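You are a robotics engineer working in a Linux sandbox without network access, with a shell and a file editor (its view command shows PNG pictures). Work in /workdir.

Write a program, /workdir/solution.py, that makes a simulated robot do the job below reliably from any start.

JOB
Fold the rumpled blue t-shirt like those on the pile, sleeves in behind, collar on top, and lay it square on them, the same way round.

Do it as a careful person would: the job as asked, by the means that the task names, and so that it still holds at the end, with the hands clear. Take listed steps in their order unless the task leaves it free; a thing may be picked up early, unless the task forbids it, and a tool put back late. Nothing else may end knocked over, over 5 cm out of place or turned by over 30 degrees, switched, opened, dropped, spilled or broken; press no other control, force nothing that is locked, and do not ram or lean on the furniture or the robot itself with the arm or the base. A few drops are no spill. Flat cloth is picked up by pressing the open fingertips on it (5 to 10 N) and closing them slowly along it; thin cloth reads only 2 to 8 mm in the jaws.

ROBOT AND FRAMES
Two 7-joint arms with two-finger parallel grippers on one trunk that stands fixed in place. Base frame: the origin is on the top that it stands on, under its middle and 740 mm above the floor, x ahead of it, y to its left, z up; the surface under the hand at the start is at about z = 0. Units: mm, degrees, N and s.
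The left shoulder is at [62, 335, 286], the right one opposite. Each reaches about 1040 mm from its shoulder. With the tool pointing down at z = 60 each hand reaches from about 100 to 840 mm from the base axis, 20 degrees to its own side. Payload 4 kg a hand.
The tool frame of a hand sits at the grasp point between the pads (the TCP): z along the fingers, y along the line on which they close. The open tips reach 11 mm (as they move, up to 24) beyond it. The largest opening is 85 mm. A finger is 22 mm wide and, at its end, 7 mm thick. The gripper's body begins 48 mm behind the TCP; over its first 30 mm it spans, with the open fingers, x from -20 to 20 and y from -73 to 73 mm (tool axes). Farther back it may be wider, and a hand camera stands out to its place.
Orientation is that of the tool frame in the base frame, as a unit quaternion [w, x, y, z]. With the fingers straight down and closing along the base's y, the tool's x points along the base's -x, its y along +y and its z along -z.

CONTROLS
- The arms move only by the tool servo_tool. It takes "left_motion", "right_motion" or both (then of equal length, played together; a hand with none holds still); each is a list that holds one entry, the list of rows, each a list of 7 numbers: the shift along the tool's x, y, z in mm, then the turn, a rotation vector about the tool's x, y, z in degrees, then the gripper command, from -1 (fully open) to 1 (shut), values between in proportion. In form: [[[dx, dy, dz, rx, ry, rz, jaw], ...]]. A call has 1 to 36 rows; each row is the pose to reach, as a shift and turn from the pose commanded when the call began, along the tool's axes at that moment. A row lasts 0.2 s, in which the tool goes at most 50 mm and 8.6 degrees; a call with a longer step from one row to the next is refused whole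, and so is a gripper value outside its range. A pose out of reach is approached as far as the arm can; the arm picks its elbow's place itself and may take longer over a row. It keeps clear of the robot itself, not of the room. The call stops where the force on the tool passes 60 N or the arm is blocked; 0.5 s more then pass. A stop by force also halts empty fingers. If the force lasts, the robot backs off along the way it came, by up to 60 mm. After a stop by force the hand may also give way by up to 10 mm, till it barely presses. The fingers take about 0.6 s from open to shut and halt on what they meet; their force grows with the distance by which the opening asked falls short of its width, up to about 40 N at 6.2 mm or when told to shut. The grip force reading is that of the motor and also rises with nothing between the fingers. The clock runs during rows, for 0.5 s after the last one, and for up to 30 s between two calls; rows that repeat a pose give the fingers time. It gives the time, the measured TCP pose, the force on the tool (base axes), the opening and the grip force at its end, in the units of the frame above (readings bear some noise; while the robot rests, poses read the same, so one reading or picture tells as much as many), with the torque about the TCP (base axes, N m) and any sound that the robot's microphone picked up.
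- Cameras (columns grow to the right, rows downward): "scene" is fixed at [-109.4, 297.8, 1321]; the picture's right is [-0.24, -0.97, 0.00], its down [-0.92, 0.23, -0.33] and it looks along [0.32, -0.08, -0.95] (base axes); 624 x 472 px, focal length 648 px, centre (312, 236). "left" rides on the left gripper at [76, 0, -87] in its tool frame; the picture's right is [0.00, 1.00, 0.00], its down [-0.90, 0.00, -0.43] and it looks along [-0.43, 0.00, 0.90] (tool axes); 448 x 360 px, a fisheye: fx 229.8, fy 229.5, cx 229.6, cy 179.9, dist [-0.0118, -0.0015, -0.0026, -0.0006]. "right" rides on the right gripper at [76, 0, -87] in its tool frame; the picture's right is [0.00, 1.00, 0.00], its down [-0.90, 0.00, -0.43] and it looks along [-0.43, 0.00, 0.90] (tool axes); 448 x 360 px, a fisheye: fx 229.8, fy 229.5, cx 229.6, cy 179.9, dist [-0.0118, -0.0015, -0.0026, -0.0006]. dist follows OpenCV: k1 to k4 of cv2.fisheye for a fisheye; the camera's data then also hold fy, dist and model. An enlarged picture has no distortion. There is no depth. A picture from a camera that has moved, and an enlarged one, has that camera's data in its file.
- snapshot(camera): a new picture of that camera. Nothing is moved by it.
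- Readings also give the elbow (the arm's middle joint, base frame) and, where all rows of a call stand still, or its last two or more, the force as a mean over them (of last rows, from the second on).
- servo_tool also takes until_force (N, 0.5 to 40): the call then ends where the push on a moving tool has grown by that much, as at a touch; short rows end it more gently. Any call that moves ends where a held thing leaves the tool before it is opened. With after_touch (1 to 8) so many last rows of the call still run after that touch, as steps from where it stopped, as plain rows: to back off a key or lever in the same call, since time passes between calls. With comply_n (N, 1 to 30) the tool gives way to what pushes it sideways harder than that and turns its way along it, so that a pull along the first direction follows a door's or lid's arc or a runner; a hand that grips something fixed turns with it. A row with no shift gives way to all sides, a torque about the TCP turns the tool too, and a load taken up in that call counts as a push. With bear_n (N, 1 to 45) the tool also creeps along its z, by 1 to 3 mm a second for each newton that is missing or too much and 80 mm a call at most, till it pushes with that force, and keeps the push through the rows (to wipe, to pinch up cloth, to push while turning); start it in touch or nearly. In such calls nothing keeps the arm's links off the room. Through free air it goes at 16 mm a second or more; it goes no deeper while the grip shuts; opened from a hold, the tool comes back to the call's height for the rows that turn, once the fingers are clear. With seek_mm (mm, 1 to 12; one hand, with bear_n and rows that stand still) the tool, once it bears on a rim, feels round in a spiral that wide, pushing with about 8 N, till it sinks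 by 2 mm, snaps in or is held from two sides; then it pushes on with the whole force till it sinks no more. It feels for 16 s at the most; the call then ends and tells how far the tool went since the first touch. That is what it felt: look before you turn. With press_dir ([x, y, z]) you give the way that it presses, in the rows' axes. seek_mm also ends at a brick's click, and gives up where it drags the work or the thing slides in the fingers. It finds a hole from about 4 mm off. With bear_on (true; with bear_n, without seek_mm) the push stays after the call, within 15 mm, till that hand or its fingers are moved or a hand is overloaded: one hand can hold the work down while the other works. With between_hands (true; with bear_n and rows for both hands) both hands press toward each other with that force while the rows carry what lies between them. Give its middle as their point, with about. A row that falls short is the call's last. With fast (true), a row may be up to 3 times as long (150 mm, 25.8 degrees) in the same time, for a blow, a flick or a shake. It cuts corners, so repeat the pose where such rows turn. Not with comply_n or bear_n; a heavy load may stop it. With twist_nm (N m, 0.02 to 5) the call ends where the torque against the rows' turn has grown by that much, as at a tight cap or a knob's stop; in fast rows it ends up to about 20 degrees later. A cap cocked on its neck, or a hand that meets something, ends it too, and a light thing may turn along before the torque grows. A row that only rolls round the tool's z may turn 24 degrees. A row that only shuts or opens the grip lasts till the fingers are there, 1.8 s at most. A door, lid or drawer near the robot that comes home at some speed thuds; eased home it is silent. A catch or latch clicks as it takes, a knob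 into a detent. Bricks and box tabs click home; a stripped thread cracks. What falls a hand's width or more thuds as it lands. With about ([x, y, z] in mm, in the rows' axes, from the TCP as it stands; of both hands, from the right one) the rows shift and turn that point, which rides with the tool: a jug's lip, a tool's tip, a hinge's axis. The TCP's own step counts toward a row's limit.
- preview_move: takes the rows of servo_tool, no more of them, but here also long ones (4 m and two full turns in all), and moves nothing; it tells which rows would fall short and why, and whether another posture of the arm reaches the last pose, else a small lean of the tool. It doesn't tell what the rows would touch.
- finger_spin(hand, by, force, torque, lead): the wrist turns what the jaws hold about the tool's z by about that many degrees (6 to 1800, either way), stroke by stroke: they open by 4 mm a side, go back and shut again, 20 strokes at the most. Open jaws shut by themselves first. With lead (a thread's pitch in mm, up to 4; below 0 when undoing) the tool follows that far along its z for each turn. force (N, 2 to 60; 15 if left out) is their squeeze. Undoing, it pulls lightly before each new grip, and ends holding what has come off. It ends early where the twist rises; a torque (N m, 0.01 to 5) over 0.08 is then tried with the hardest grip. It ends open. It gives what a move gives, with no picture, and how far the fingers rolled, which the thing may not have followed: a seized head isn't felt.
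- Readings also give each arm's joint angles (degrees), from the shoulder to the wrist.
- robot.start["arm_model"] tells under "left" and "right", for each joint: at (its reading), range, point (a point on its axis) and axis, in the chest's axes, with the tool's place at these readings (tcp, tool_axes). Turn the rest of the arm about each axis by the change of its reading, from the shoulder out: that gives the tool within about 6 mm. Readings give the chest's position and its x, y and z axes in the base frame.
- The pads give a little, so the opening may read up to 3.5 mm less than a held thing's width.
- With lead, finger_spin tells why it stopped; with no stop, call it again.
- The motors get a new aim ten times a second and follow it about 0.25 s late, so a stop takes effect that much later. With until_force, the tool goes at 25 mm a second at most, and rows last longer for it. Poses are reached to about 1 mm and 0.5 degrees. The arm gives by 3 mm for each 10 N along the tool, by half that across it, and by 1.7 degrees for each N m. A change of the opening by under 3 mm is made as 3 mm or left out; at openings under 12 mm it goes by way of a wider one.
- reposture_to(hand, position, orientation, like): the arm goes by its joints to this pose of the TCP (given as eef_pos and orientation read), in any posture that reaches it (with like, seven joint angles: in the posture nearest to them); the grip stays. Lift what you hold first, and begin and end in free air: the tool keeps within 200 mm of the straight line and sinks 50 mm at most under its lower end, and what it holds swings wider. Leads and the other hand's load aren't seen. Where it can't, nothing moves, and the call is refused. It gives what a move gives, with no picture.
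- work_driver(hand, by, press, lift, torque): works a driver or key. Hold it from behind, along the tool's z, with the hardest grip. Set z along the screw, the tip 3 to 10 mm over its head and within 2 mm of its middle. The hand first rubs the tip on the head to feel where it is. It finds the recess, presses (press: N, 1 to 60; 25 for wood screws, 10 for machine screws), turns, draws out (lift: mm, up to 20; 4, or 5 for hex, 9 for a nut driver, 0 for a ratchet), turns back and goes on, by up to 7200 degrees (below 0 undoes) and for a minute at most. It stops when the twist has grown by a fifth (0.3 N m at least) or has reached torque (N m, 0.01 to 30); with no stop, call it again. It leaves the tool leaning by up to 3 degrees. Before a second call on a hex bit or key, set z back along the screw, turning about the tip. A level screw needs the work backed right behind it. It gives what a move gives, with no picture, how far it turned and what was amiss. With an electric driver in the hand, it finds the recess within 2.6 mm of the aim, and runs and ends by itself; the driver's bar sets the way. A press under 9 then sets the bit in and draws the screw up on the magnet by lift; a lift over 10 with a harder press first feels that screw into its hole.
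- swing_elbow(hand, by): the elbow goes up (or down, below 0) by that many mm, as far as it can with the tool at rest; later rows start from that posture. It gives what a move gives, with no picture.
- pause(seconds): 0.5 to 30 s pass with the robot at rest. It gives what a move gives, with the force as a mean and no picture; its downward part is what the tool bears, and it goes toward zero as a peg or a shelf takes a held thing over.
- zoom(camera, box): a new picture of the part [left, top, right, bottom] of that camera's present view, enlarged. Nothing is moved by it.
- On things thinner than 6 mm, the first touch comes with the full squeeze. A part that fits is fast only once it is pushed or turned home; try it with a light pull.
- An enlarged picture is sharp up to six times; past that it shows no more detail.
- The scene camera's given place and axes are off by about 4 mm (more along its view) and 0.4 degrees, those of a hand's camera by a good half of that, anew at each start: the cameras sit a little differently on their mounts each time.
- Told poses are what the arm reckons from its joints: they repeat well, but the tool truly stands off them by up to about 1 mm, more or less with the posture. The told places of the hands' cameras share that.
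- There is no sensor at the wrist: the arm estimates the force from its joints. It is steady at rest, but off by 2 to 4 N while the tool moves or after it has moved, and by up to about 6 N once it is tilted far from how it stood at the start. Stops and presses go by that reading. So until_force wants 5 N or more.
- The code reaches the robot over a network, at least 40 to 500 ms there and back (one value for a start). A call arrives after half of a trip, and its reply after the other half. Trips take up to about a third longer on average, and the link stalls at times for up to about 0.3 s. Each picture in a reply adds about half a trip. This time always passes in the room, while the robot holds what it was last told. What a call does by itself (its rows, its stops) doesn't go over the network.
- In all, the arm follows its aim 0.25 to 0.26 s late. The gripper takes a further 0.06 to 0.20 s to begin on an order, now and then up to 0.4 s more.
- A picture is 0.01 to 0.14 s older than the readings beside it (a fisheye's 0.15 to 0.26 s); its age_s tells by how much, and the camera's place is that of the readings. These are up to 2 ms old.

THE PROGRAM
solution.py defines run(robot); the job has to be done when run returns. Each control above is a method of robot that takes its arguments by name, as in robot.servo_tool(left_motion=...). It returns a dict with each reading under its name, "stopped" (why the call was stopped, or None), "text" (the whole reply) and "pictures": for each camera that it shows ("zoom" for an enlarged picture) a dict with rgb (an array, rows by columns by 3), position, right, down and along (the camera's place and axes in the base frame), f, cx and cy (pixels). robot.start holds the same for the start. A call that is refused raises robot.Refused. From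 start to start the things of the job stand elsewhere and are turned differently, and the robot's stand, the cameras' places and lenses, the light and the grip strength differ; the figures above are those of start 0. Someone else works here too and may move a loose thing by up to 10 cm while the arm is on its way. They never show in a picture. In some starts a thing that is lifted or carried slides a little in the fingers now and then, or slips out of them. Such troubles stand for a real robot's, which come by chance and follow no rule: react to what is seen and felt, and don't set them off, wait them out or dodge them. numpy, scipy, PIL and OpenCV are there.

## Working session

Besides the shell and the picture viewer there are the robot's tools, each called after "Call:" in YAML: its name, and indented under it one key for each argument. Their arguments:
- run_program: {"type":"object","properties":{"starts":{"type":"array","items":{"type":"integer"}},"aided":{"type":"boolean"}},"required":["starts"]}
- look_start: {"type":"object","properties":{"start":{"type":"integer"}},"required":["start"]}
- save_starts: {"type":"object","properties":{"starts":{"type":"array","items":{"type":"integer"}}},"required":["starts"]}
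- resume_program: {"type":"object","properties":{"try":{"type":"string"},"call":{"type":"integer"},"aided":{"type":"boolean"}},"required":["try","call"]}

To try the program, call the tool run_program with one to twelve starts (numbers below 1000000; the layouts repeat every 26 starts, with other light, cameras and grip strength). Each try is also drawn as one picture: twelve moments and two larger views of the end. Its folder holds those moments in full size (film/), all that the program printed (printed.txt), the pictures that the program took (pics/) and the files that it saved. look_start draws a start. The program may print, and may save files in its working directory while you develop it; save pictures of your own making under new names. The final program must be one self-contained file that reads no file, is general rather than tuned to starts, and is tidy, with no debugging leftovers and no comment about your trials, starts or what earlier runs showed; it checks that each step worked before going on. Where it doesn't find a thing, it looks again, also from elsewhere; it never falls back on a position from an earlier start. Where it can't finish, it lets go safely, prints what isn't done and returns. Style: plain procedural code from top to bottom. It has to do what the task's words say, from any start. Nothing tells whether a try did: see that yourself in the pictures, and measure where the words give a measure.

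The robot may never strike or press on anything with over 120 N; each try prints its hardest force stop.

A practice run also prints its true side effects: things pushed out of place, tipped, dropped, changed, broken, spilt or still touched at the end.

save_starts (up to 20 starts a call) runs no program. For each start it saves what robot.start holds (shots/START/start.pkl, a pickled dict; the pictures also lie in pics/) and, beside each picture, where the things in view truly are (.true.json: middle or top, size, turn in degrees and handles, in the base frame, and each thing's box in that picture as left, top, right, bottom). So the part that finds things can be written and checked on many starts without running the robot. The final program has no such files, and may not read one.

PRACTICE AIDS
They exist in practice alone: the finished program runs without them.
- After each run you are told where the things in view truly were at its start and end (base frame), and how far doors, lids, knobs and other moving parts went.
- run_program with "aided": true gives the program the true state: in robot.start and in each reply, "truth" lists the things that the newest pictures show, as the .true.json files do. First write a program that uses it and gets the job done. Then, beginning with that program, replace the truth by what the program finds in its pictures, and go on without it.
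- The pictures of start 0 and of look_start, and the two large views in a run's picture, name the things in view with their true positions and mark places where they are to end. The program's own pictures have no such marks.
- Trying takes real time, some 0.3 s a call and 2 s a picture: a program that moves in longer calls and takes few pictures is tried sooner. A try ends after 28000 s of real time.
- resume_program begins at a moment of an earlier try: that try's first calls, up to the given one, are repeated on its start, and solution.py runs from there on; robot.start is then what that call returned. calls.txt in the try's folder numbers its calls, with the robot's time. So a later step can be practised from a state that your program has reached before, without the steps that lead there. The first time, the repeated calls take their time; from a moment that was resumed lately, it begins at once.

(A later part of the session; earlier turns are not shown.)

View /workdir/view/a.png

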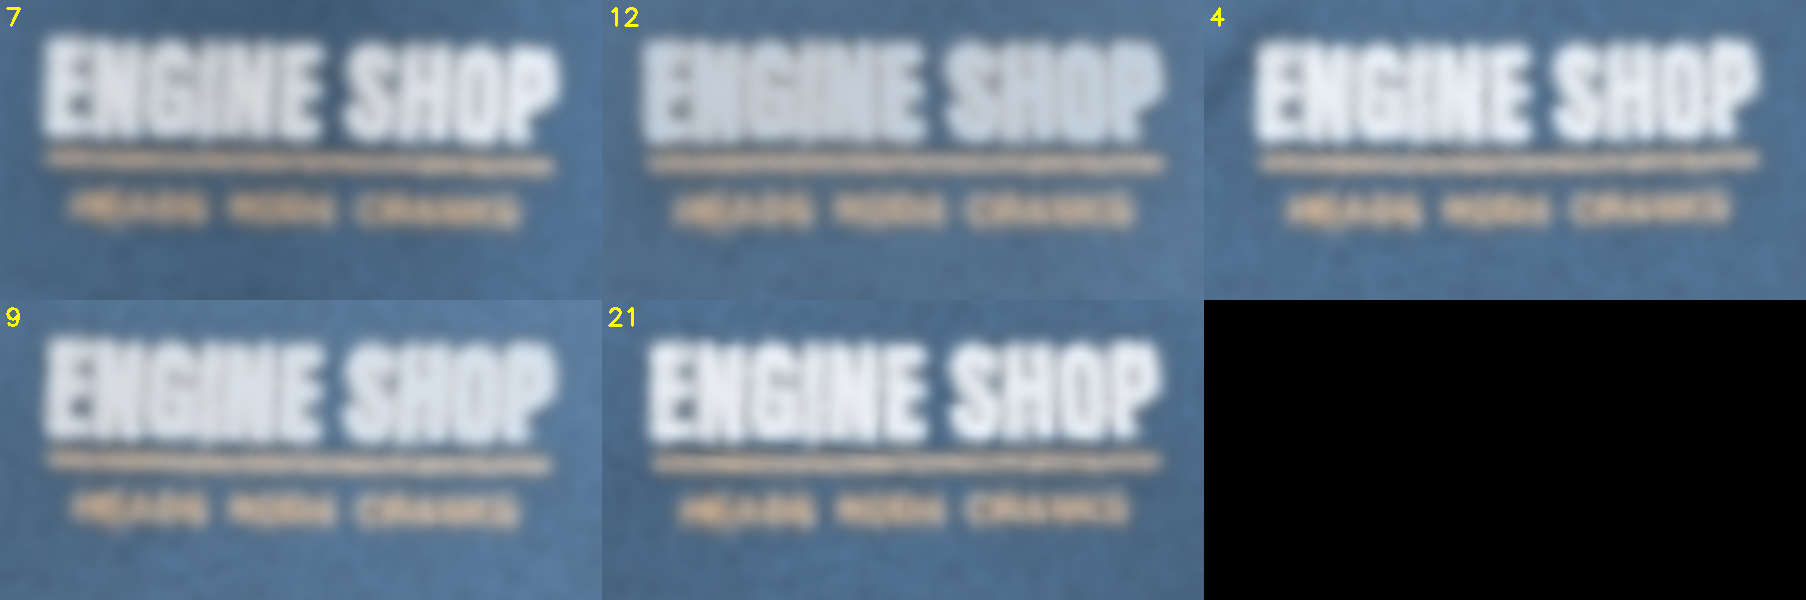

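```bash
cd /workdir; ls; ls src tools; wc -l src/*; cat mk.sh; cat src/1_head.py src/2_move.py
```

```text
__pycache__
exp
mk.sh
pics
runs
shots
solution.py
src
src_009
src_011
src_016
start0
tools
view
src:
1_head.py
2_move.py
3_see.py
4_plan.py
5_job.py
6_dev.py

tools:
cloth.py
ed.py
fake.py
feas.py
fin.py
flat.py
geo.py
hang.py
kin.py
lanes.py
lay.py
layouts.json
layouts.py
lg.sh
looks.py
mock.py
mont.py
pack.py
piles.json
plans.py
prints.json
prints.py
prints2.py
real.py
seq.py
spr.py
surv.py
tails.py
yk.py
yk2.py
  110 src/1_head.py
  338 src/2_move.py
  261 src/3_see.py
  153 src/4_plan.py
  562 src/5_job.py
    6 src/6_dev.py
 1430 total
#!/bin/sh
cd /workdir; cat src/[1-6]_*.py > solution.py; python3 -m py_compile solution.py
"""Fold a rumpled t-shirt like those on the pile and lay it square on them.

The shirt is shaken out by taking its lowest point from hand to hand, and laid
down so that its shoulders show. Hung from the shoulders, it is laid down
doubled to the length of the pile. Hung from one side fold, it is laid on the
pile so that both sides and sleeves end behind. A look after each step decides
the next one.

Places on the table are complex numbers x + iy, in mm. A frame is a pair
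(origin, unit direction). A shirt's frame has its origin between the two neck
points, and its direction points out of the collar.
"""
from itertools import product

import cv2
import numpy as np
from scipy import ndimage, stats
from scipy.spatial.transform import Rotation
import time, traceback  #dev

HANDS = ("left", "right")
OTHER = {"left": "right", "right": "left"}
OUTWARD = {"left": 1, "right": -1}

# Robot: links, fingertips past the TCP, and the camera mast that leans back between the arms.
SHOULDER_Z, UPPER_ARM, FOREARM, HAND, TIPS = 286, 421, 314, 334, 24
POST = -50 + 0j
MAST = np.r_[np.linspace([25, 0, 0], [-265, 0, 1100], 23), np.linspace([45, 0, 110], [-110, 0, 110], 4),
             np.linspace([-52, 0, 852], [-160, 0, 852], 3), [[-85, 0, 785]]]
LOOK_Z = 400
OPEN, NARROW, SHUT = 85, 50, 0

# The neighbouring bench: its height over the table, and the distance that hands keep from it.
BENCH_Z, BENCH_GAP = 160, 65

# Garment: its pattern, and its size when folded.
SHIRT_LENGTH, SHIRT_HALF, SLEEVE_HALF = 660, 245, 349
NECK_HALF, NECK_DIP, SEAM_HALF, SEAM_DOWN, SLEEVE_DOWN = 73, 25, 204, 62, 189
PRINT_DOWN, PRINT_WIDTH, PRINT_HEIGHT = 176, 196, 38
FOLD_LENGTH, FOLD_HALF, PILE_Z = 364, 142, 39
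HEAP_AREA = 75000

# Laying: how far the hands travel, and how far from the middle they take the cloth.
SPREAD_RUN, FLAT_RUN, WIDE_GRIP = 480, 480, 222

# Where folds are aimed, from the neck and from the middle; they roll a little as they are laid.
WAIST_LINE, NEAR_LINE, FAR_LINE = 349, 149, 172

# The plan view into which pictures are drawn.
CELL, CORNER, CELLS = 2.5, -650 - 950j, 640
PLAN = CORNER + CELL * (np.arange(CELLS)[:, None] + 1j * np.arange(CELLS))

rig = {}
world = {}
V = {}  #dev


def log(*a):  #dev
    with open("log.txt", "a") as f: print(*a, file=f)  #dev


def ri(a):  #dev
    a = np.asarray(a)  #dev
    if np.iscomplexobj(a): a = np.stack([a.real, a.imag], -1)  #dev
    return str(np.round(a).astype(int).tolist()).replace(" ", "")  #dev


def fr(f):  #dev
    return f"{ri(f[0])}@{bearing(f[1]):.1f}"  #dev


def turn(degrees):
    return np.exp(1j * np.radians(degrees))


def bearing(vector):
    return np.degrees(np.angle(vector))


def near(angle, middle, period=360):
    """The equivalent of an angle that lies nearest to middle."""
    return middle + (angle - middle + period / 2) % period - period / 2


def over(value, limit=0):
    return np.maximum(value - limit, 0)


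def place(frame, points):
    return frame[0] + frame[1] * points


def local(frame, points):
    return (points - frame[0]) / frame[1]


def mesh(along, across):
    return (np.asarray(along)[:, None] + 1j * np.asarray(across)).ravel()


def unit(vector):
    return vector / (abs(vector) + 1e-9)


def inside(box, points):
    """Depth of points in a rectangle, given as (centre frame, half length, half width)."""
    points = local(box[0], points)
    return np.minimum(box[1] - abs(points.real), box[2] - abs(points.imag))


# ------------------------------------------------------------------ moving
# A hand's state is [x, y, z of the shut fingertips, yaw, gap, lean x, lean y].

def aim(point=None, z=np.nan, yaw=np.nan, gap=np.nan, lean=None):
    """A goal for a hand; what is left out stays as it is."""
    point, lean = (complex(np.nan, np.nan) if v is None else v for v in (point, lean))
    return np.array([point.real, point.imag, z, yaw, gap, lean.real, lean.imag])


def leg(goals, step=45, rows=1, paired=False):
    """One stretch of a move: mm a row, least rows, and whether cloth joins the hands."""
    return goals, step, rows, paired


def both(**goal):
    return {hand: aim(**goal) for hand in HANDS}


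def spots(states=None):
    return {hand: complex(*state[:2]) for hand, state in (states or rig["state"]).items()}


def spot(hand):
    return spots()[hand]


def swing(points, goals):
    """How far the line between the hands turns when they go from points to goals."""
    return near(bearing(goals["left"] - goals["right"]), 90) - near(bearing(points["left"] - points["right"]), 90)


def heading(hand, point):
    """Bearing from the arm's base, with the seam of the angle toward the post."""
    return near(bearing(point - rig["base"][hand]), 80 * OUTWARD[hand])


def least_tilt(radius, z):
    """The smallest outward tilt of the tool with which the arm gets there in comfort."""
    tilt = np.radians(np.arange(-35, 95, 0.5))
    out = radius[:, None] - HAND * np.sin(tilt)
    up = z[:, None] + HAND * np.cos(tilt) - SHOULDER_Z
    span = np.hypot(out, up)
    elbow = np.arccos(np.clip((span ** 2 - UPPER_ARM ** 2 - FOREARM ** 2) / (2 * UPPER_ARM * FOREARM), -1, 1))
    shoulder = np.arctan2(out, up) - np.arctan2(FOREARM * np.sin(elbow), UPPER_ARM + FOREARM * np.cos(elbow))
    wrist = np.degrees(np.pi - tilt - shoulder - elbow)
    cost = over(span, 715) + over(270, span) + 5 * over(wrist, 104) + 1e-3 * abs(tilt)
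    return np.degrees(tilt[np.argmin(cost, axis=1)])


def poses(hand, states):
    """TCP positions and orientations for rows of states."""
    out = states[:, 0] + 1j * states[:, 1] - rig["base"][hand]
    lean = least_tilt(abs(out), states[:, 2]) * out / abs(out) + states[:, 5] + 1j * states[:, 6]
    level = np.zeros(len(states))
    rotation = (Rotation.from_rotvec(np.c_[lean.imag, -lean.real, level], degrees=True)
                * Rotation.from_rotvec(np.c_[level, level, states[:, 3]], degrees=True)
                * Rotation.from_rotvec([np.pi, 0, 0]))
    return states[:, :3] - rotation.apply([0, 0, TIPS]), rotation


def measured(hand):
    w, x, y, z = rig["reading"][hand + "_orientation"]
    return np.array(rig["reading"][hand + "_eef_pos"], float), Rotation.from_quat([x, y, z, w])


def resync(hand):
    """Take the hand's state from its reading."""
    position, rotation = rig["sent"][hand] = measured(hand)
    state = rig["state"][hand]
    state[:3] = position + rotation.apply([0, 0, TIPS])
    x, y, z = rotation.apply([0, 0, 1])
    lean = np.degrees(np.arccos(np.clip(-z, -1, 1))) * turn(bearing(complex(x, y)))
    upright = Rotation.from_rotvec([-lean.imag, lean.real, 0], degrees=True) * rotation
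    state[3] = near(bearing(complex(*upright.apply([1, 0, 0])[:2])), state[3])
    out = spot(hand) - rig["base"][hand]
    lean -= least_tilt(np.array([abs(out)]), state[2:3])[0] * out / abs(out)
    state[5:] = lean.real, lean.imag


def keep(reply):
    rig["reading"] = {**rig["reading"], **reply}
    r = rig["reading"]; rig["n"] = rig.get("n", 0) + 1  #dev
    log(" ", rig["n"], "t", r["t"], "real %.0f" % (time.time() - rig["t0"]), r.get("stopped") or "", *[f"{h[0]}{ri(r[h + '_eef_pos'])} f{ri(r[h + '_contact_force'])} o{r[h + '_opening']} J{ri(r[h + '_joint angles'])}" for h in HANDS])  #dev
    return reply


def between(start, end, paired):
    """States on the way, about 10 mm apart: round each arm's base, or round the middle of a pair."""
    shares = np.linspace(0, 1, 6 + int(max(np.linalg.norm(end[hand][:3] - start[hand][:3]) for hand in start) / 10))
    states = {hand: start[hand] + shares[:, None] * (end[hand] - start[hand]) for hand in start}
    for hand in start:
        if paired:
            centre_a, centre_b = sum(spots(start).values()) / 2, sum(spots(end).values()) / 2
            middle = 90 * OUTWARD[hand]
        else:
            centre_a = centre_b = rig["base"][hand]
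            middle = 80 * OUTWARD[hand]
        a, b = spots(start)[hand] - centre_a, spots(end)[hand] - centre_b
        by = near(bearing(b), middle) - near(bearing(a), middle)
        point = centre_a + shares * (centre_b - centre_a) + a * (1 + shares * (abs(b / a) - 1)) * turn(shares * by)
        states[hand][:, 0], states[hand][:, 1] = point.real, point.imag
    return states


def squeeze(points, others, distance):
    """For rows of points: the cost of coming within a distance of other points."""
    gaps = np.linalg.norm(points[:, :, None] - others, axis=-1).min(axis=(1, 2))
    return over(distance, gaps) ** 2 / 15


def posture(hand, states):
    """Points along an arm for rows of states, and the cost of each for the joints and for what stands fixed."""
    positions, rotations = poses(hand, states)
    base, axis = rig["base"][hand], rotations.apply([0, 0, 1])
    wrist = positions - (HAND - TIPS) * axis
    out = wrist[:, 0] + 1j * wrist[:, 1] - base
    aside = out / unit(states[:, 0] + 1j * states[:, 1] - base)
    line = np.copysign(abs(out), aside.real) + 1j * (wrist[:, 2] - SHOULDER_Z)
    span = abs(line)
    upper = UPPER_ARM * unit(line) * np.exp(1j * np.arccos(np.clip((span ** 2 + UPPER_ARM ** 2 - FOREARM ** 2) / (2 * span * UPPER_ARM), -1, 1)))
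    elbow = base + upper.real * unit(out) * np.sign(aside.real)
    elbow = np.c_[elbow.real, elbow.imag, SHOULDER_Z + upper.imag]
    fore = (wrist - elbow) / np.linalg.norm(wrist - elbow, axis=1, keepdims=True)
    points = np.stack([*np.linspace([[base.real, base.imag, SHOULDER_Z]], elbow, 5)[2:], *np.linspace(elbow, wrist, 5)[1:],
                       *np.linspace(wrist, positions - 85 * axis, 4)[1:]], axis=1)
    bend = np.degrees(np.arccos(np.clip((fore * axis).sum(1), -1, 1)))
    roll = rotations.inv().apply(fore) @ [1, 1j, 0]
    cost = 3 * (over(span, 724) + over(265, span)) + 6 * over(bend, 107) + 6 * abs(roll) * over(abs(bearing(roll)), 155)
    cost += over(130, abs(out)) * abs(unit(aside).imag) + 3 * over(100, points[:, -1, 2])
    points = np.concatenate([points, (positions + rotations.apply([55, 0, -87]))[:, None]], axis=1)
    columns = np.concatenate([np.linspace([foot.real, foot.imag, 0], [foot.real, foot.imag, SHOULDER_Z + 110 * (arm != hand)], 7)
                              for arm, foot in rig["base"].items()])
    by_bench = np.minimum(inside(world["bench"], points @ [1, 1j, 0]), BENCH_Z - points[..., 2]).max(1)
    return points, cost + squeeze(points, MAST, 100) + squeeze(points, columns, 120) + over(by_bench, -65) ** 2 / 5


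def steer(states):
    """Lean and turn a pair of hands, step by step, so that the arms keep clear. Tells the worst cost on the way."""
    (left, left_cost), (right, right_cost) = (posture(hand, states[hand]) for hand in HANDS)
    if (left_cost + right_cost + squeeze(left, right[:, None], 130)).max() < 2 and all(abs(way[0, 5:]).max() < 3 for way in states.values()):
        return 0
    nudges = np.zeros((75, 7))
    nudges[:, [3, 5, 6]] = np.stack(np.meshgrid([0, -5, 5], [0, -2, 2, -4, 4], [0, -2, 2, -4, 4]), -1).reshape(-1, 3)
    arms, changes, worst = {"left": left[0], "right": right[0]}, {hand: np.zeros_like(states[hand]) for hand in HANDS}, 0
    for i in range(1, len(left)):
        for hand in HANDS:
            change = changes[hand][i - 1] + nudges
            options = states[hand][i] + change
            points, cost = posture(hand, options)
            cost += squeeze(points, arms[OTHER[hand]], 130)
            best = np.argmin(cost + 0.3 * np.hypot(options[:, 5], options[:, 6]) + 0.5 * abs(change[:, 3]))
            changes[hand][i], arms[hand], worst = change[best], points[best], max(worst, cost[best])
    for hand in HANDS:
        states[hand][1:] += ndimage.gaussian_filter1d(changes[hand], 1.5, axis=0, mode="nearest")[1:]
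    return worst


def rows_of(now, legs):
    """The state of each hand in every row of legs that begin at now, and the worst cost of steering."""
    fast = max(one[1] for one in legs) > 48
    paths, worst = {hand: [] for hand in now}, 0
    for goals, step, rows, paired in legs:
        end = {hand: np.where(np.isnan(goals.get(hand, aim())), now[hand], goals.get(hand, aim())) for hand in now}
        for hand in HANDS * paired:
            end[hand][3] += swing(spots(now), spots(end)) * np.isnan(goals[hand][3])
        states = between(now, end, paired)
        worst = max(worst, steer(states) if paired else 0)
        need = 0
        for hand, way in states.items():
            positions, rotations = poses(hand, way)
            shift = np.maximum(np.linalg.norm(np.diff(way[:, :3], axis=0), axis=1) / step,
                               np.linalg.norm(np.diff(positions, axis=0), axis=1) / (130 if fast else 46))
            twist = np.degrees((rotations[:-1].inv() * rotations[1:]).magnitude()) / (14 if fast else 7)
            need = np.maximum(np.maximum(need, (rows - 1e-6) / len(shift)), np.maximum(shift, twist))
        total = np.r_[0, np.cumsum(need)]
        at_rows = np.linspace(0, total[-1], int(np.ceil(total[-1])) + 1)[1:]
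        for hand, way in states.items():
            paths[hand].extend(np.transpose([np.interp(at_rows, total, column) for column in way.T]))
        now = {hand: way[-1] for hand, way in states.items()}
    return {hand: np.array(path) for hand, path in paths.items()}, worst


def send(paths, options):
    """Play up to 36 states a hand. Tells why the call stopped, if it did."""
    motions, ends = {}, {}
    for hand, states in paths.items():
        positions, rotations = poses(hand, states)
        position, rotation = rig["sent"][hand]
        rows = np.c_[rotation.inv().apply(positions - position),
                     (rotation.inv() * rotations).as_rotvec(degrees=True),
                     np.clip(1 - 2 * states[:, 4] / OPEN, -1, 1)]
        motions[hand + "_motion"] = [rows.tolist()]
        ends[hand] = positions[-1], rotations[-1]
    try:
        stopped = keep(rig["robot"].servo_tool(**motions, **options))["stopped"]
    except rig["robot"].Refused as refusal:
        log("REFUSED", refusal)  #dev
        keep(rig["robot"].pause(seconds=0.5))
        stopped = str(refusal)
    for hand, (position, rotation) in ends.items():
        rig["state"][hand], rig["sent"][hand] = paths[hand][-1].copy(), (position, rotation)
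        true_position, true_rotation = measured(hand)
        miss = np.linalg.norm(true_position - position)
        if stopped or "bear_n" in options or miss > 4 or (true_rotation.inv() * rotation).magnitude() > 0.025:
            if "bear_n" not in options: log("   OFF", hand, ri(true_position - position), round(np.degrees((true_rotation.inv() * rotation).magnitude()), 1), [l[:200] for l in rig["reading"]["text"].split("\n") if "row" in l])  #dev
            resync(hand)
        if stopped:
            opening = rig["reading"][hand + "_opening"]
            rig["state"][hand][4] = SHUT if opening < 18 else opening
        if miss > 60 and not stopped and "bear_n" not in options:
            stopped = "the %s arm fell short" % hand
    return stopped


def move(*legs, **options):
    """Play legs one after another. A stop raises RuntimeError, unless a touch was asked for."""
    paths, worst = rows_of({hand: rig["state"][hand] for hand in HANDS if any(hand in one[0] for one in legs)}, legs)
    if worst > 5: log("   steered %.0f" % worst, [ri(p[np.argmax(np.hypot(*p[:, 5:].T)), 5:]) for p in paths.values()])  #dev
    if max(one[1] for one in legs) > 48:
        options["fast"] = True
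    for first in range(0, max(map(len, paths.values())), 36):
        stopped = send({hand: path[first:first + 36] for hand, path in paths.items()}, options)
        if stopped and "until_force" in options:
            return
        if stopped:
            raise RuntimeError(stopped)


def rest(hand, radius=340):
    """The goal at which an empty hand is out of the way."""
    return aim(rig["base"][hand] + radius * turn(30 * OUTWARD[hand]), LOOK_Z, 30 * OUTWARD[hand], OPEN, 0j)


def unwind(allowed):
    """Bring each arm whose elbow has swivelled more than allowed to rest by its joints, so that it has room to turn again."""
    for attempt, hand in product(range(3), HANDS):
        if abs(rig["reading"][hand + "_joint angles"][2]) < max(allowed, 30 * attempt):
            continue
        if rig["state"][hand][2] < 300:
            move(leg({hand: aim(z=LOOK_Z)}, 60))
        state = rest(hand, 400 + 50 * attempt)
        positions, rotations = poses(hand, state[None])
        x, y, z, w = rotations[0].as_quat().tolist()
        try:
            keep(rig["robot"].reposture_to(hand=hand, position=positions[0].tolist(), orientation=[w, x, y, z],
                                           like=[-OUTWARD[hand] * float(state[3]), 15, 0, 72, 0, 95, 0]))
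        except rig["robot"].Refused as refusal:
            log("REFUSED", refusal)  #dev
            continue
        rig["state"][hand] = state
        resync(hand)


def holds(hand):
    return rig["state"][hand][4] == SHUT and rig["reading"][hand + "_opening"] > 0.5


def check_hold(*hands):
    for hand in hands:
        if not holds(hand):
            raise RuntimeError("the %s hand has lost the shirt" % hand)


def wrist_turn(hand, point, closing, spin):
    """The yaw, from the arm's heading, at which a hand closes along a line and has room for a spin."""
    return near(bearing(1j * closing) - heading(hand, point), -np.clip(spin / 2, -75, 75), 180)


def spin_to(points, goals):
    """How far each wrist turns when a pair of hands goes from points to goals."""
    return {hand: swing(points, goals) - bearing(goals[hand] - base) + bearing(points[hand] - base) for hand, base in rig["base"].items()}


def pinch(points, closings, floor=0, goals=None, gap=NARROW, shifts=None):
    """Press open fingertips on the cloth at points, and shut them along closings.

    A pair of hands is turned so that it can go on to goals. Near the bench a hand leans away from it.
    """
    above = {}
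    for hand, point in points.items():
        yaw = heading(hand, point) + wrist_turn(hand, point, closings[hand], spin_to(points, goals)[hand] if goals else 0)
        lean = np.clip(0.45 * (inside(world["bench"], point) + 135), 0, 24) * (world["bench"][0][1] / turn(yaw)).real * turn(yaw)
        above[hand] = aim(point, 240, yaw, gap, lean)
    move(leg(above, 100), leg({hand: aim(z=floor + 55) for hand in points}, 70),
         leg({hand: aim(z=floor + 16) for hand in points}, 30), leg({hand: aim(z=floor + 3) for hand in points}, 10))
    shifts = shifts or {}
    try:
        move(leg({hand: aim() for hand in points}, rows=2),
             leg({hand: aim(spot(hand) + 0.6 * shifts.get(hand, 0), gap=20) for hand in points}, rows=3),
             leg({hand: aim(spot(hand) + shifts.get(hand, 0), gap=SHUT) for hand in points}), bear_n=7)
    except RuntimeError:
        move(leg({hand: aim(gap=SHUT) for hand in points}))
    check_hold(*points)


def pair_leg(points, z, step=45):
    """A leg for two hands that cloth joins; they stay above the pile."""
    lowest = {hand: (PILE_Z + 10) * (inside(pile_box(), points[hand]) > -25) for hand in HANDS}
    return leg({hand: aim(points[hand], max(z, lowest[hand])) for hand in HANDS}, step, paired=True)


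def spanned(points, span):
    """Two points, moved along their line till they are span apart."""
    middle = sum(points.values()) / 2
    return {hand: middle + unit(point - middle) * span / 2 for hand, point in points.items()}


def gates(points):
    """The places that a pair of hands passes on its way to points, if those are beside the robot or behind it."""
    middle, span = sum(points.values()) / 2, abs(points["left"] - points["right"])
    if abs(middle.imag) > 420:
        passes = [(440 - 380j, 45)] * int(middle.real < 330)
    else:
        passes = [(190 - 110j, 20), (-170 - 170j, -5)] * int(middle.real < 0)
    lines = [centre + span / 2 * turn(way) * np.array([1, -1]) for centre, way in passes]
    return [dict(zip(HANDS, line if middle.imag < 0 else line.conj()[::-1])) for line in lines]


def come_back():
    """Take the hands back through the gates that they have passed."""
    passed = [gate for gate in rig["gates"][::-1] if sum(gate.values()).real > sum(spots().values()).real - 200]
    if passed:
        z = max(rig["state"]["left"][2], 400)
        move(pair_leg(spots(), z - 100, 60), *[pair_leg(gate, z, 60) for gate in passed])
    rig["gates"] = []


def let_go(hands, gap=36):
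    """Open the hands and draw them out of the cloth."""
    move(leg({hand: aim(gap=gap) for hand in hands}, rows=2))
    draw_out(hands)


def draw_out(hands):
    tips = {hand: rig["state"][hand][:3] - rig["sent"][hand][1].apply([0, 0, 55]) for hand in hands}
    move(leg({hand: aim(complex(*tip[:2]), tip[2]) for hand, tip in tips.items()}, 25),
         leg({hand: aim(z=max(tip[2], 200)) for hand, tip in tips.items()}, 50, paired=len(hands) > 1))
```

```bash
cd /workdir; cat src/3_see.py
```

```text
# ------------------------------------------------------------------ seeing

def pixels(picture, points, z):
    """Where points at height z show in a hand camera's picture, and whether they do."""
    offset = np.stack([points.real, points.imag, np.full(points.shape, z)], -1) - picture["position"]
    flat = offset @ picture["right"] + 1j * (offset @ picture["down"])
    angle = np.arctan2(abs(flat), offset @ picture["along"])
    flat *= angle * np.polyval([*picture["dist"][::-1], 1], angle ** 2) / (abs(flat) + 1e-9)
    column, row = picture["cx"] + picture["f"] * flat.real, picture["cy"] + picture["fy"] * flat.imag
    height, width = picture["rgb"].shape[:2]
    fingers = (flat.imag > 0.34) | (abs(abs(flat.real) - 0.39) < 0.6 * flat.imag - 0.01) & (flat.imag > 0.1)
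    seen = (angle < 1.03) & (column > 1) & (column < width - 2) & (row > 1) & ~fingers
    return column.astype(np.float32), row.astype(np.float32), seen


def sample(image, points):
    index = (points - CORNER) / CELL
    return image[np.clip(np.rint(index.real), 0, CELLS - 1).astype(int), np.clip(np.rint(index.imag), 0, CELLS - 1).astype(int)]


def opened(mask, cells):
    disc = cv2.getStructuringElement(cv2.MORPH_ELLIPSE, (cells, cells))
    return cv2.morphologyEx(mask.astype(np.uint8), cv2.MORPH_OPEN, disc) > 0


def depth_in(mask):
    """Distance from a mask's outline, in mm, positive inside."""
    inside, outside = (cv2.distanceTransform(m.astype(np.uint8), cv2.DIST_L2, 5) for m in (mask, ~mask))
    return CELL * np.where(mask, inside - 0.5, 0.5 - outside)


def glaring(picture):
    return (picture["rgb"].min(2) > 245).mean() > 0.15


def plan_view(picture, z=5):
    """A picture seen from above at height z, in colours relative to the table's."""
    column, row, seen = pixels(picture, PLAN, z)
    rgb = cv2.remap(cv2.GaussianBlur(picture["rgb"], (0, 0), 0.6), column, row, cv2.INTER_LINEAR)
    on_table = world["on_table"] if "on_table" in world else abs(PLAN - 200) < 450
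    colours = rgb[seen & on_table]
    if len(colours) < 500:
        colours = rgb[seen]
    split = cv2.threshold(colours[:, 0].copy(), 0, 255, cv2.THRESH_OTSU)[0]
    colour = rgb.astype(np.float32) / np.median(colours[colours[:, 0] > split], axis=0).astype(np.float32)
    red, green, blue = colour.transpose(2, 0, 1)
    cloth = opened(seen & ((blue - red > 0.04) & (red > 0.6) if glaring(picture) else blue - 1.25 * red > 0.08), 3)
    labels, count = ndimage.label(seen & ~cloth)
    size, by_cloth, by_edge = (np.bincount(labels[where], minlength=count + 1)
                               for where in (seen, ndimage.binary_dilation(cloth), ndimage.binary_dilation(~seen)))
    filled = cloth | (labels > 0) & ((size * CELL ** 2 < 22000) & (by_cloth > 1.8 * by_edge))[labels]
    return {"seen": seen, "cloth": filled, "print": filled & (red > 0.65), "red": red, "blue": blue, "z": z, "eye": picture["position"],
            "tan": seen & (red > 1.2 * blue) & (red > 0.55),
            "table": seen & (green > 0.7) & (abs(blue - red) < 0.11 * green) & (abs(green - red) < 0.07 * green)}


def photo(hand):
    """A picture from a hand's camera, taken again if it is badly exposed."""
    for _ in range(2):
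        picture = rig["robot"].snapshot(camera=hand)["pictures"][hand]
        rig["n"] += 1; log(" ", rig["n"], "snap", hand)  #dev
        if hand == "scene": return  #dev
        rig["dazzled"][hand] = glaring(picture)
        if not glaring(picture) and np.percentile(picture["rgb"], 90) > 70:
            break
    return picture


def pile_box():
    return (place(world["pile"], -FOLD_LENGTH / 2), world["pile"][1]), FOLD_LENGTH / 2, FOLD_HALF


def patches(mask):
    """The middles of the two largest patches in a mask."""
    labels, count = ndimage.label(ndimage.binary_dilation(mask, iterations=12))
    return [PLAN[mask & (labels == 1 + i)].mean() for i in np.argsort(-np.bincount(labels[mask], minlength=count + 1)[1:])[:2]]


def find_table(views):
    """The rectangle round the robot's foot that holds the most table and the least else."""
    votes = sum(np.where(view["table"], 1.0, -1.0) * (view["seen"] & ~view["cloth"]) for view in views)
    votes = np.clip(votes, -1, 1) - 0.02
    steps = np.arange(-1100, 1101, 10.0)
    middle, best = len(steps) // 2, (-np.inf,)
    for way in turn(np.arange(0, 90, 1.5)):
        grid = sample(np.pad(votes[1:-1, 1:-1], 1, constant_values=-0.02), way * (steps[:, None] + 1j * steps))
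        spans = [slice(middle - 15, middle + 15)] * 2
        for axis in (0, 1) * 3:
            sums = np.cumsum(grid[:, spans[1]].sum(1) if axis == 0 else grid[spans[0]].sum(0))
            spans[axis] = slice(np.argmin(sums[:middle - 10]) + 1, middle + 10 + np.argmax(sums[middle + 10:]) + 1)
        best = max(best, (grid[spans[0], spans[1]].sum(), bearing(way), *[(steps[s][0], steps[s][-1]) for s in spans]))
    way, (x0, x1), (y0, y1) = turn(best[1]), best[2], best[3]
    halves = (x1 - x0) / 2 + 5, (y1 - y0) / 2 + 5
    return (way * complex(x0 + x1, y0 + y1) / 2, way * (1 if halves[0] > halves[1] else 1j)), max(halves), min(halves)


def find_bench(views):
    """The bench with the tan top that stands against a long edge of the table, as a box that points away from it."""
    votes = sum(np.where(view["tan"], 1, -1) * view["seen"] for view in views)
    (centre, way), length, half = world["table"]
    along, beyond = np.arange(-length - 200, length + 200, 10), half + np.arange(-60, 170, 10)
    bench, most = ((centre + 5000j * way, 1j * way), 400, 400), 6
    for frame in ((centre, way), (centre, -way)):
        band = np.sign(sample(votes, place(frame, along[:, None] + 1j * beyond)))
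        score = np.where((band[:, 10:] > 0).mean(1) > 0.15, 1, np.where(band[:, 10:].any(1), -1, 0.01))
        sums = np.r_[0, np.cumsum(score)]
        last = np.argmax(sums - np.minimum.accumulate(sums))
        first = np.argmin(sums[:last + 1])
        if sums[last] - sums[first] > most:
            share = (band[first:last] > 0).sum(0)
            edge, ends = beyond[np.argmax(share > share.max() / 2)] - 5, along[[first, last - 1]]
            bench = (place(frame, ends.mean() + 1j * (edge + 400)), 1j * frame[1]), 400, np.ptp(ends) / 2 + 100
            most = sums[last] - sums[first]
    return bench


def top_edge(across):
    """The shirt's outline along the neck, shoulders and sleeves."""
    slope = np.interp(abs(across), [NECK_HALF, SEAM_HALF, SLEEVE_HALF], [0, SEAM_DOWN, SLEEVE_DOWN])
    return 1j * across - slope - NECK_DIP * over(1 - (across / NECK_HALF) ** 2)


def find_pile(view, centre):
    """The frame of a folded shirt whose print lies near centre, or None."""
    printed = PLAN[opened(view["print"], 2) & (abs(PLAN - centre) < 190)]
    if len(printed) < 300:
        return None
    side, back = np.linspace(-125, 125, 21), np.linspace(-70, -320, 9)
    outline = np.r_[top_edge(side) - 6, back + 139j, 4 - FOLD_LENGTH + 1j * side[::-2], back[::-1] - 139j] + FOLD_LENGTH / 2
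    band, depth = mesh([-42, -48, -54], side[3:-3]), depth_in(view["cloth"])
    centre, way = printed.mean(), 1
    for size, angles in ((6, np.arange(0, 360, 4.0)), (2.5, np.arange(-4, 4.1)), (1, np.arange(-1.2, 1.3, 0.3))):
        steps = size * np.arange(-4, 5)
        frames = (centre + mesh(steps, steps))[:, None, None], (way * turn(angles))[:, None]
        at = place(frames, outline)
        miss = np.where(sample(view["seen"], at), np.minimum(abs(sample(depth, at)), 12), 6).mean(-1)
        way_round = (sample(view["red"], place(frames, band)) - sample(view["red"], place(frames, -band))).mean(-1)
        i, j = np.unravel_index(np.argmin(miss - 15 * np.minimum(way_round, 0.15)), miss.shape)
        centre, way = frames[0][i, 0, 0], frames[1][j, 0]
    log("pile", fr((centre, way)), "miss %.1f %.2f" % (miss[i, j], way_round[i, j]))  #dev
    return (centre + FOLD_LENGTH / 2 * way, way) if miss[i, j] < 6 and way_round[i, j] > 0.08 else None


def find_shirt(view):
    """Adds to a view the loose shirt's mask, and where the view can tell about it."""
    eye = complex(*view["eye"][:2])
    at_top = eye + (PLAN - eye) * (view["eye"][2] - PILE_Z) / (view["eye"][2] - view["z"])
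    hidden = np.maximum(inside(pile_box(), PLAN), inside(pile_box(), at_top)) > -13
    view["pile_moved"] = (view["table"] & ~view["cloth"] & (inside(pile_box(), at_top) > 15)).sum() * CELL ** 2 > 3000
    view["known"] = view["seen"] & ~hidden & (inside(world["table"], PLAN) > -15)
    labels, count = ndimage.label(opened(view["cloth"] & view["known"], 5))
    sizes = np.bincount(labels.ravel(), minlength=2)[1:]
    if sizes.max() * CELL ** 2 < 2500:
        view["shirt"] = np.zeros_like(hidden)
    else:
        view["shirt"] = ndimage.binary_dilation(labels == 1 + np.argmax(sizes), iterations=4) & view["cloth"] & view["known"]
    return view


def outline_of(mask):
    """The outline of a mask, counter-clockwise, with a point every CELL."""
    cells = max(cv2.findContours(mask.astype(np.uint8), cv2.RETR_EXTERNAL, cv2.CHAIN_APPROX_NONE)[0], key=len)[::-1, 0]
    points = CORNER + CELL * (ndimage.gaussian_filter1d(cells.astype(float), 1.2, axis=0, mode="wrap") @ [1j, 1])
    if (points.conj() * np.roll(points, -1)).imag.sum() < 0:
        points = points[::-1]
    run = np.cumsum(abs(points - np.roll(points, 1)))
    return np.interp(np.arange(0, run[-1], CELL), run, points, period=run[-1])


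def find_yoke(view):
    """The shirt's frame and the edges of its shoulders from the neck outward, if they lie open.

    The neck is a hollow between two corners of the outline, with a straight edge beyond each.
    """
    if view["shirt"].sum() * CELL ** 2 < HEAP_AREA:
        return None, None
    outline = outline_of(view["shirt"])
    first, count = (a.ravel()[:, None] for a in np.meshgrid(np.arange(len(outline)), np.arange(36, 69)))
    neck = outline[np.rint(first + count * np.linspace(0, 1, 15)).astype(int) % len(outline)]
    edges = outline[np.array([first - np.arange(110), first + count + np.arange(110)]) % len(outline)]
    chord = neck[:, -1:] - neck[:, :1]
    frame = (neck[:, :1] + neck[:, -1:]) / 2, chord / (abs(chord) + 1e-6) / 1j + 1e-9
    neck, bow = local(frame, neck), 1 - np.linspace(-1, 1, 15) ** 2
    dip = -neck.real @ bow / (bow @ bow)
    miss = 0.6 * abs(neck.real + dip[:, None] * bow).mean(1) + 0.2 * abs(dip - 18) + 0.035 * abs(abs(chord[:, 0]) - 2 * NECK_HALF)
    corner = bearing((np.roll(outline, -6) - outline) / (outline - np.roll(outline, 6) + 1e-6))
    smooth = []
    for side, edge, end in zip((-1, 1), local(frame, edges), (first, first + count)):
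        run = edge[:, 26] - edge[:, 0] + 1e-6
        miss += 0.4 * abs(((edge[:, :27] - edge[:, :1]) / run[:, None]).imag).mean(1) * abs(run) + 0.04 * abs(side * bearing(run) - 115)
        miss += 0.1 * over(38, corner[end[:, 0] % len(outline)])
        smooth.append((abs(corner[(end + side * np.arange(10, 110)) % len(outline)]) < 18).mean(1))
    miss += 8 * (1 - np.maximum(*smooth))
    clear = depth_in(view["known"]) > 4
    miss += 6 * (~sample(clear, np.c_[place(frame, neck), edges[0, :, :30], edges[1, :, :30]])).mean(1)
    printed = PLAN[opened(view["print"] & view["shirt"], 2)]
    if len(printed) > 150:
        miss += np.minimum(0.03 * abs(local(frame, printed.mean())[:, 0] + PRINT_DOWN), 4) - 1.5
    i = np.argmin(miss)
    frame = frame[0][i, 0], frame[1][i, 0]
    chest = place(frame, mesh(np.arange(-150, -50, 20), np.arange(-100, 101, 20)))
    filled = (sample(view["shirt"], chest) | ~sample(view["known"], chest)).mean()
    far = abs(first[:, 0] - first[i, 0]) > 30  #dev
    log("yoke", fr(frame), "miss %.1f next %.1f filled %.2f dip %.0f chord %.0f" % (miss[i], miss[far].min(), filled, dip[i], abs(chord[i, 0])), ri(local(frame, edges[:, i, 30])), len(printed) and ri(local(frame, printed.mean())))  #dev
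    V["last"] = frame, edges[:, i, :44]  #dev
    return (frame, edges[:, i]) if miss[i] < 8.3 and dip[i] > 5 and filled > 0.85 else (None, None)


def find_print(view, mask):
    """The frame of the shirt within mask, if the whole print on its chest lies flat in view."""
    printed = view["print"] & ndimage.binary_dilation(mask, iterations=14)
    if printed.sum() < 300:
        return None
    level = (np.median(view["blue"][mask & view["cloth"]]) + np.percentile(view["blue"][printed], 90)) / 2
    white = opened(printed & (view["blue"] > level), 5)
    V["white"] = white  #dev
    labels, count = ndimage.label(ndimage.binary_dilation(white, iterations=5))
    points = PLAN[white & (labels == 1 + np.argmax(np.bincount(labels[white], minlength=2)[1:]))]
    if len(points) < 300:
        return None
    frame = points.mean(), 1j * turn(bearing(((points - points.mean()) ** 2).sum()) / 2)
    band = mesh(np.arange(-55, -25, 3), np.arange(-85, 86, 5))
    way_round = (sample(view["red"], place(frame, band)) - sample(view["red"], place(frame, -band))).mean()
    frame = frame[0], frame[1] * np.copysign(1, way_round)
    columns = np.arange(-88, 89, 2.0)
    upper = sample(white, place(frame, np.arange(0, 35, 0.5) + 1j * columns[:, None])).sum(1) / 2
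    whole = upper > 0.7 * np.median(upper)
    frame = frame[0], frame[1] * turn(-np.degrees(np.polyfit(columns[whole], upper[whole], 1)[0]) if whole.sum() > 9 else 0)
    points = local(frame, points)
    along, across = np.percentile(points.real, [2, 98]), np.percentile(points.imag, [0.5, 99.5])
    log("print", fr(frame), len(points), ri(along), ri(across), "%.2f" % way_round)  #dev
    if abs(np.ptp(across) - PRINT_WIDTH) > 18 or abs(np.ptp(along) - PRINT_HEIGHT) > 9 or abs(way_round) < 0.03:
        return None
    return place(frame, PRINT_DOWN + 1j * across.mean()), frame[1]


def face_up(view, frame):
    return sample(view["print"], place(frame, mesh(np.arange(-280, -120, 4), np.arange(-130, 131, 4)))).sum() > 25


def cross_fold(view, frame):
    """How far below the neck the cloth ends, and by how many degrees that edge is askew; None where it doesn't show."""
    down, across = np.arange(200, 520), np.arange(-190, 191, 10.0)
    columns = place(frame, 1j * across[:, None] - down)
    ends = np.argmin(np.c_[sample(view["shirt"], columns)[:, :-1], np.zeros(len(across), bool)], axis=1)
    shown = sample(view["known"], place(frame, 1j * across - down[ends] - 3)) & (ends > 0) | (down[ends] > FOLD_LENGTH + 40)
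    log("ends", ri(np.where(shown, down[ends], 0)[::2]))  #dev
    if shown.sum() < 6:
        return None
    slope = stats.theilslopes(down[ends][shown], across[shown])[0] if np.ptp(across[shown]) > 150 else 0
    return np.median((down[ends] - slope * across)[shown]), np.degrees(slope)


def side_edges(view, frame, down):
    """How far the cloth reaches from the middle to either side, that far below the neck."""
    across = np.arange(SHIRT_HALF + 1.0)
    lines = place(frame, np.arange(-30, 31, 10) - down + 1j * np.multiply.outer([1, -1], across)[..., None])
    cloth = (sample(view["shirt"], lines) | ~sample(view["known"], lines)).all(-1)
    return np.cumprod(cloth, axis=1).sum(1)
```

```bash
cd /workdir; cat src/4_plan.py
```

```text
# ------------------------------------------------------------------ choosing places
# Costs are in mm by which something is too near, too far or off the table.

def room(points):
    """Distance from the pile, the post's foot and the arms' bases."""
    posts = [abs(points - post) - 50 for post in (0, -80, *rig["base"].values())]
    return np.minimum.reduce([-inside(pile_box(), points), *posts])


def crowding(points, margin):
    return over(margin, room(points)) + over(margin, inside(world["table"], points))


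def by_bench(points, margin=0):
    """Cost of a hand that is low at points."""
    return 3 * over(inside(world["bench"], points), -BENCH_GAP - margin)


def overhang(points, most):
    """Cost of cloth that reaches more than most past the table's edge, or touches the bench."""
    return over(-most, inside(world["table"], points)) + 2 * over(inside(world["bench"], points), -20)


def off_line(point, start, end):
    share = np.clip(((point - start) / (end - start + 1e-6)).real, 0, 1)
    return abs(start + share * (end - start) - point)


def strain(hand, points, nearest=275, farthest=710):
    """Cost of reaching points; the default range is that of an upright tool on the table."""
    base = rig["base"][hand]
    radius = abs(points - base)
    return (over(nearest, radius) + over(radius, farthest) + 5 * over(OUTWARD[hand] * heading(hand, points), 175)
            + over(130, off_line(POST, base, points)) + over(190, off_line(rig["base"][OTHER[hand]], base, points)))


def clash(points):
    """Cost of two hands that stand in the way of each other's arms."""
    left, right, bases = points["left"], points["right"], rig["base"]
    gap = np.minimum(off_line(left, bases["right"], right), off_line(right, bases["left"], left))

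    def side(point, start, end):
        return np.sign(((point - start) / (end - start + 1e-6)).imag)

    crossed = ((side(left, bases["right"], right) != side(bases["left"], bases["right"], right))
               & (side(right, bases["left"], left) != side(bases["right"], bases["left"], left)))
    gap = np.where(crossed, -gap, gap)
    return over(190, gap) + 3 * over(135, gap)


def pair_cost(points, nearest=160, farthest=820):
    return sum(strain(hand, points[hand], nearest, farthest) for hand in HANDS) + clash(points)


def pinch_cost(points, closing, margin):
    """Cost of pinching with both hands, with a margin for errors; a tool may tilt about the line of closing but not along it."""
    total = pair_cost(points, 160 + margin, 840 - margin)
    for hand, point in points.items():
        out = point - rig["base"][hand]
        tilting = over(250 + margin, abs(out)) + over(abs(out), 730 - margin)
        total = total + (0.15 + abs((unit(out) / closing).real)) * tilting + crowding(point, 25 + margin) + by_bench(point, 5 + margin) / 2
    return total


def either_way(one, other, nearest, farthest):
    """Cost of taking two points, each with the hand that suits it."""
    return np.minimum(*(pair_cost(dict(zip(hands, (one, other))), nearest, farthest) for hands in (HANDS, HANDS[::-1])))


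def covered(frame, start, end, half, margin, points):
    """Cost of points that are under a strip of cloth along a frame, or within margin of it."""
    strip = (place(frame, (start + end) / 2), frame[1]), (end - start) / 2, half
    return sum(over(inside(strip, point), -margin) for point in points)


def swept_cost(*strip):
    depth = covered(*strip, (0, *rig["base"].values()))
    return 2 * depth + 4 * over(depth, 35)


def path_cost(frame, grips, high, low):
    """Cost of a pair of hands that passes offsets in a frame, first high and then low."""
    return (2 * sum(pair_cost(placed(frame, grips, offset)) for offset in (*high, *low))
            + 2 * sum(by_bench(point) for offset in low for point in placed(frame, grips, offset).values()))


def pile_cost(*strip):
    return covered(*strip, place(world["pile"], np.r_[mesh([-33, -FOLD_LENGTH], [-FOLD_HALF, FOLD_HALF]), -FOLD_LENGTH / 2, 0]))


def any_closing(hand, point, wish):
    """The wished line of closing, or one on which both fingertips touch where the tool has to tilt."""
    out = point - rig["base"][hand]
    return wish / abs(wish) if abs(least_tilt(np.array([abs(out)]), np.zeros(1))[0]) < 3.5 else 1j * out / abs(out)


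def apart(half, along=0):
    """Grips in a frame, to both sides of its axis."""
    return {hand: along + 1j * OUTWARD[hand] * half for hand in HANDS}


def placed(frame, points, offset=0):
    return {hand: place(frame, point + offset) for hand, point in points.items()}


def best_frame(cost):
    """The frame on the table with the least cost, and that cost."""
    origins = PLAN[::16, ::16][inside(world["table"], PLAN[::16, ::16]) > -40]
    ways = turn(np.arange(0, 360, 10.0))
    for size in (10, 4, 0):
        frames = np.repeat(origins, len(ways)), np.tile(ways, len(origins))
        costs = cost(frames)
        origin, way = (part[np.argmin(costs)] for part in frames)
        steps = size * np.arange(-4, 5)
        origins, ways = origin + mesh(steps, steps), way * turn(steps / 4)
    return (origin, way), costs.min()


def look(points, z=5, hands=HANDS):
    """Take a picture of points with the empty hand that sees them best."""
    options = []
    for hand in hands:
        headings = OUTWARD[hand] * np.arange(-80, 171, 10.0)
        radius, out, swivel = (a.ravel() for a in np.meshgrid(np.arange(260, 601, 40.0), headings, np.arange(-90, 91, 30.0)))
        stand = rig["base"][hand] + radius * turn(out)
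        eye = stand + 76 * turn(out + swivel)
        seen = (points - eye[:, None]) / turn(out + swivel)[:, None]
        height = LOOK_Z + 110 - z
        cost = (over(seen.real, 0.3 * height) + 0.3 * over(-0.6 * height, seen.real) + 0.7 * over(-0.8 * height, seen.real)
                + over(abs(seen.imag), height)).max(1) + 400 * rig["dazzled"][hand]
        cost += 0.2 * abs(eye - points.mean()) + 0.05 * abs(stand - spot(hand)) + 0.1 * abs(swivel)
        cost += 5 * (over(120, off_line(POST, rig["base"][hand], stand)) + over(150, abs(eye - POST))) + over(abs(out), 100)
        if holds(OTHER[hand]):
            for busy in rig["busy"]:
                cost += 5 * (clash({hand: stand, OTHER[hand]: busy}) + over(250, np.minimum(abs(stand - busy), abs(eye - busy) + 30)))
        i = np.argmin(cost)
        options.append((cost[i], hand, aim(stand[i], LOOK_Z, out[i] + swivel[i], OPEN, 0j)))
    _, hand, goal = min(options, key=lambda option: option[0])
    return hand, goal


def view_of(points, z=5):
    """A plan view of points, with the other hand out of the way."""
    hand, goal = look(points, z)
    legs = leg({hand: goal, OTHER[hand]: rest(OTHER[hand])}, 100), leg({}, rows=1)
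    try:
        move(*legs)
    except RuntimeError:
        unwind(0)
        move(*legs)
    return plan_view(photo(hand), z)
```

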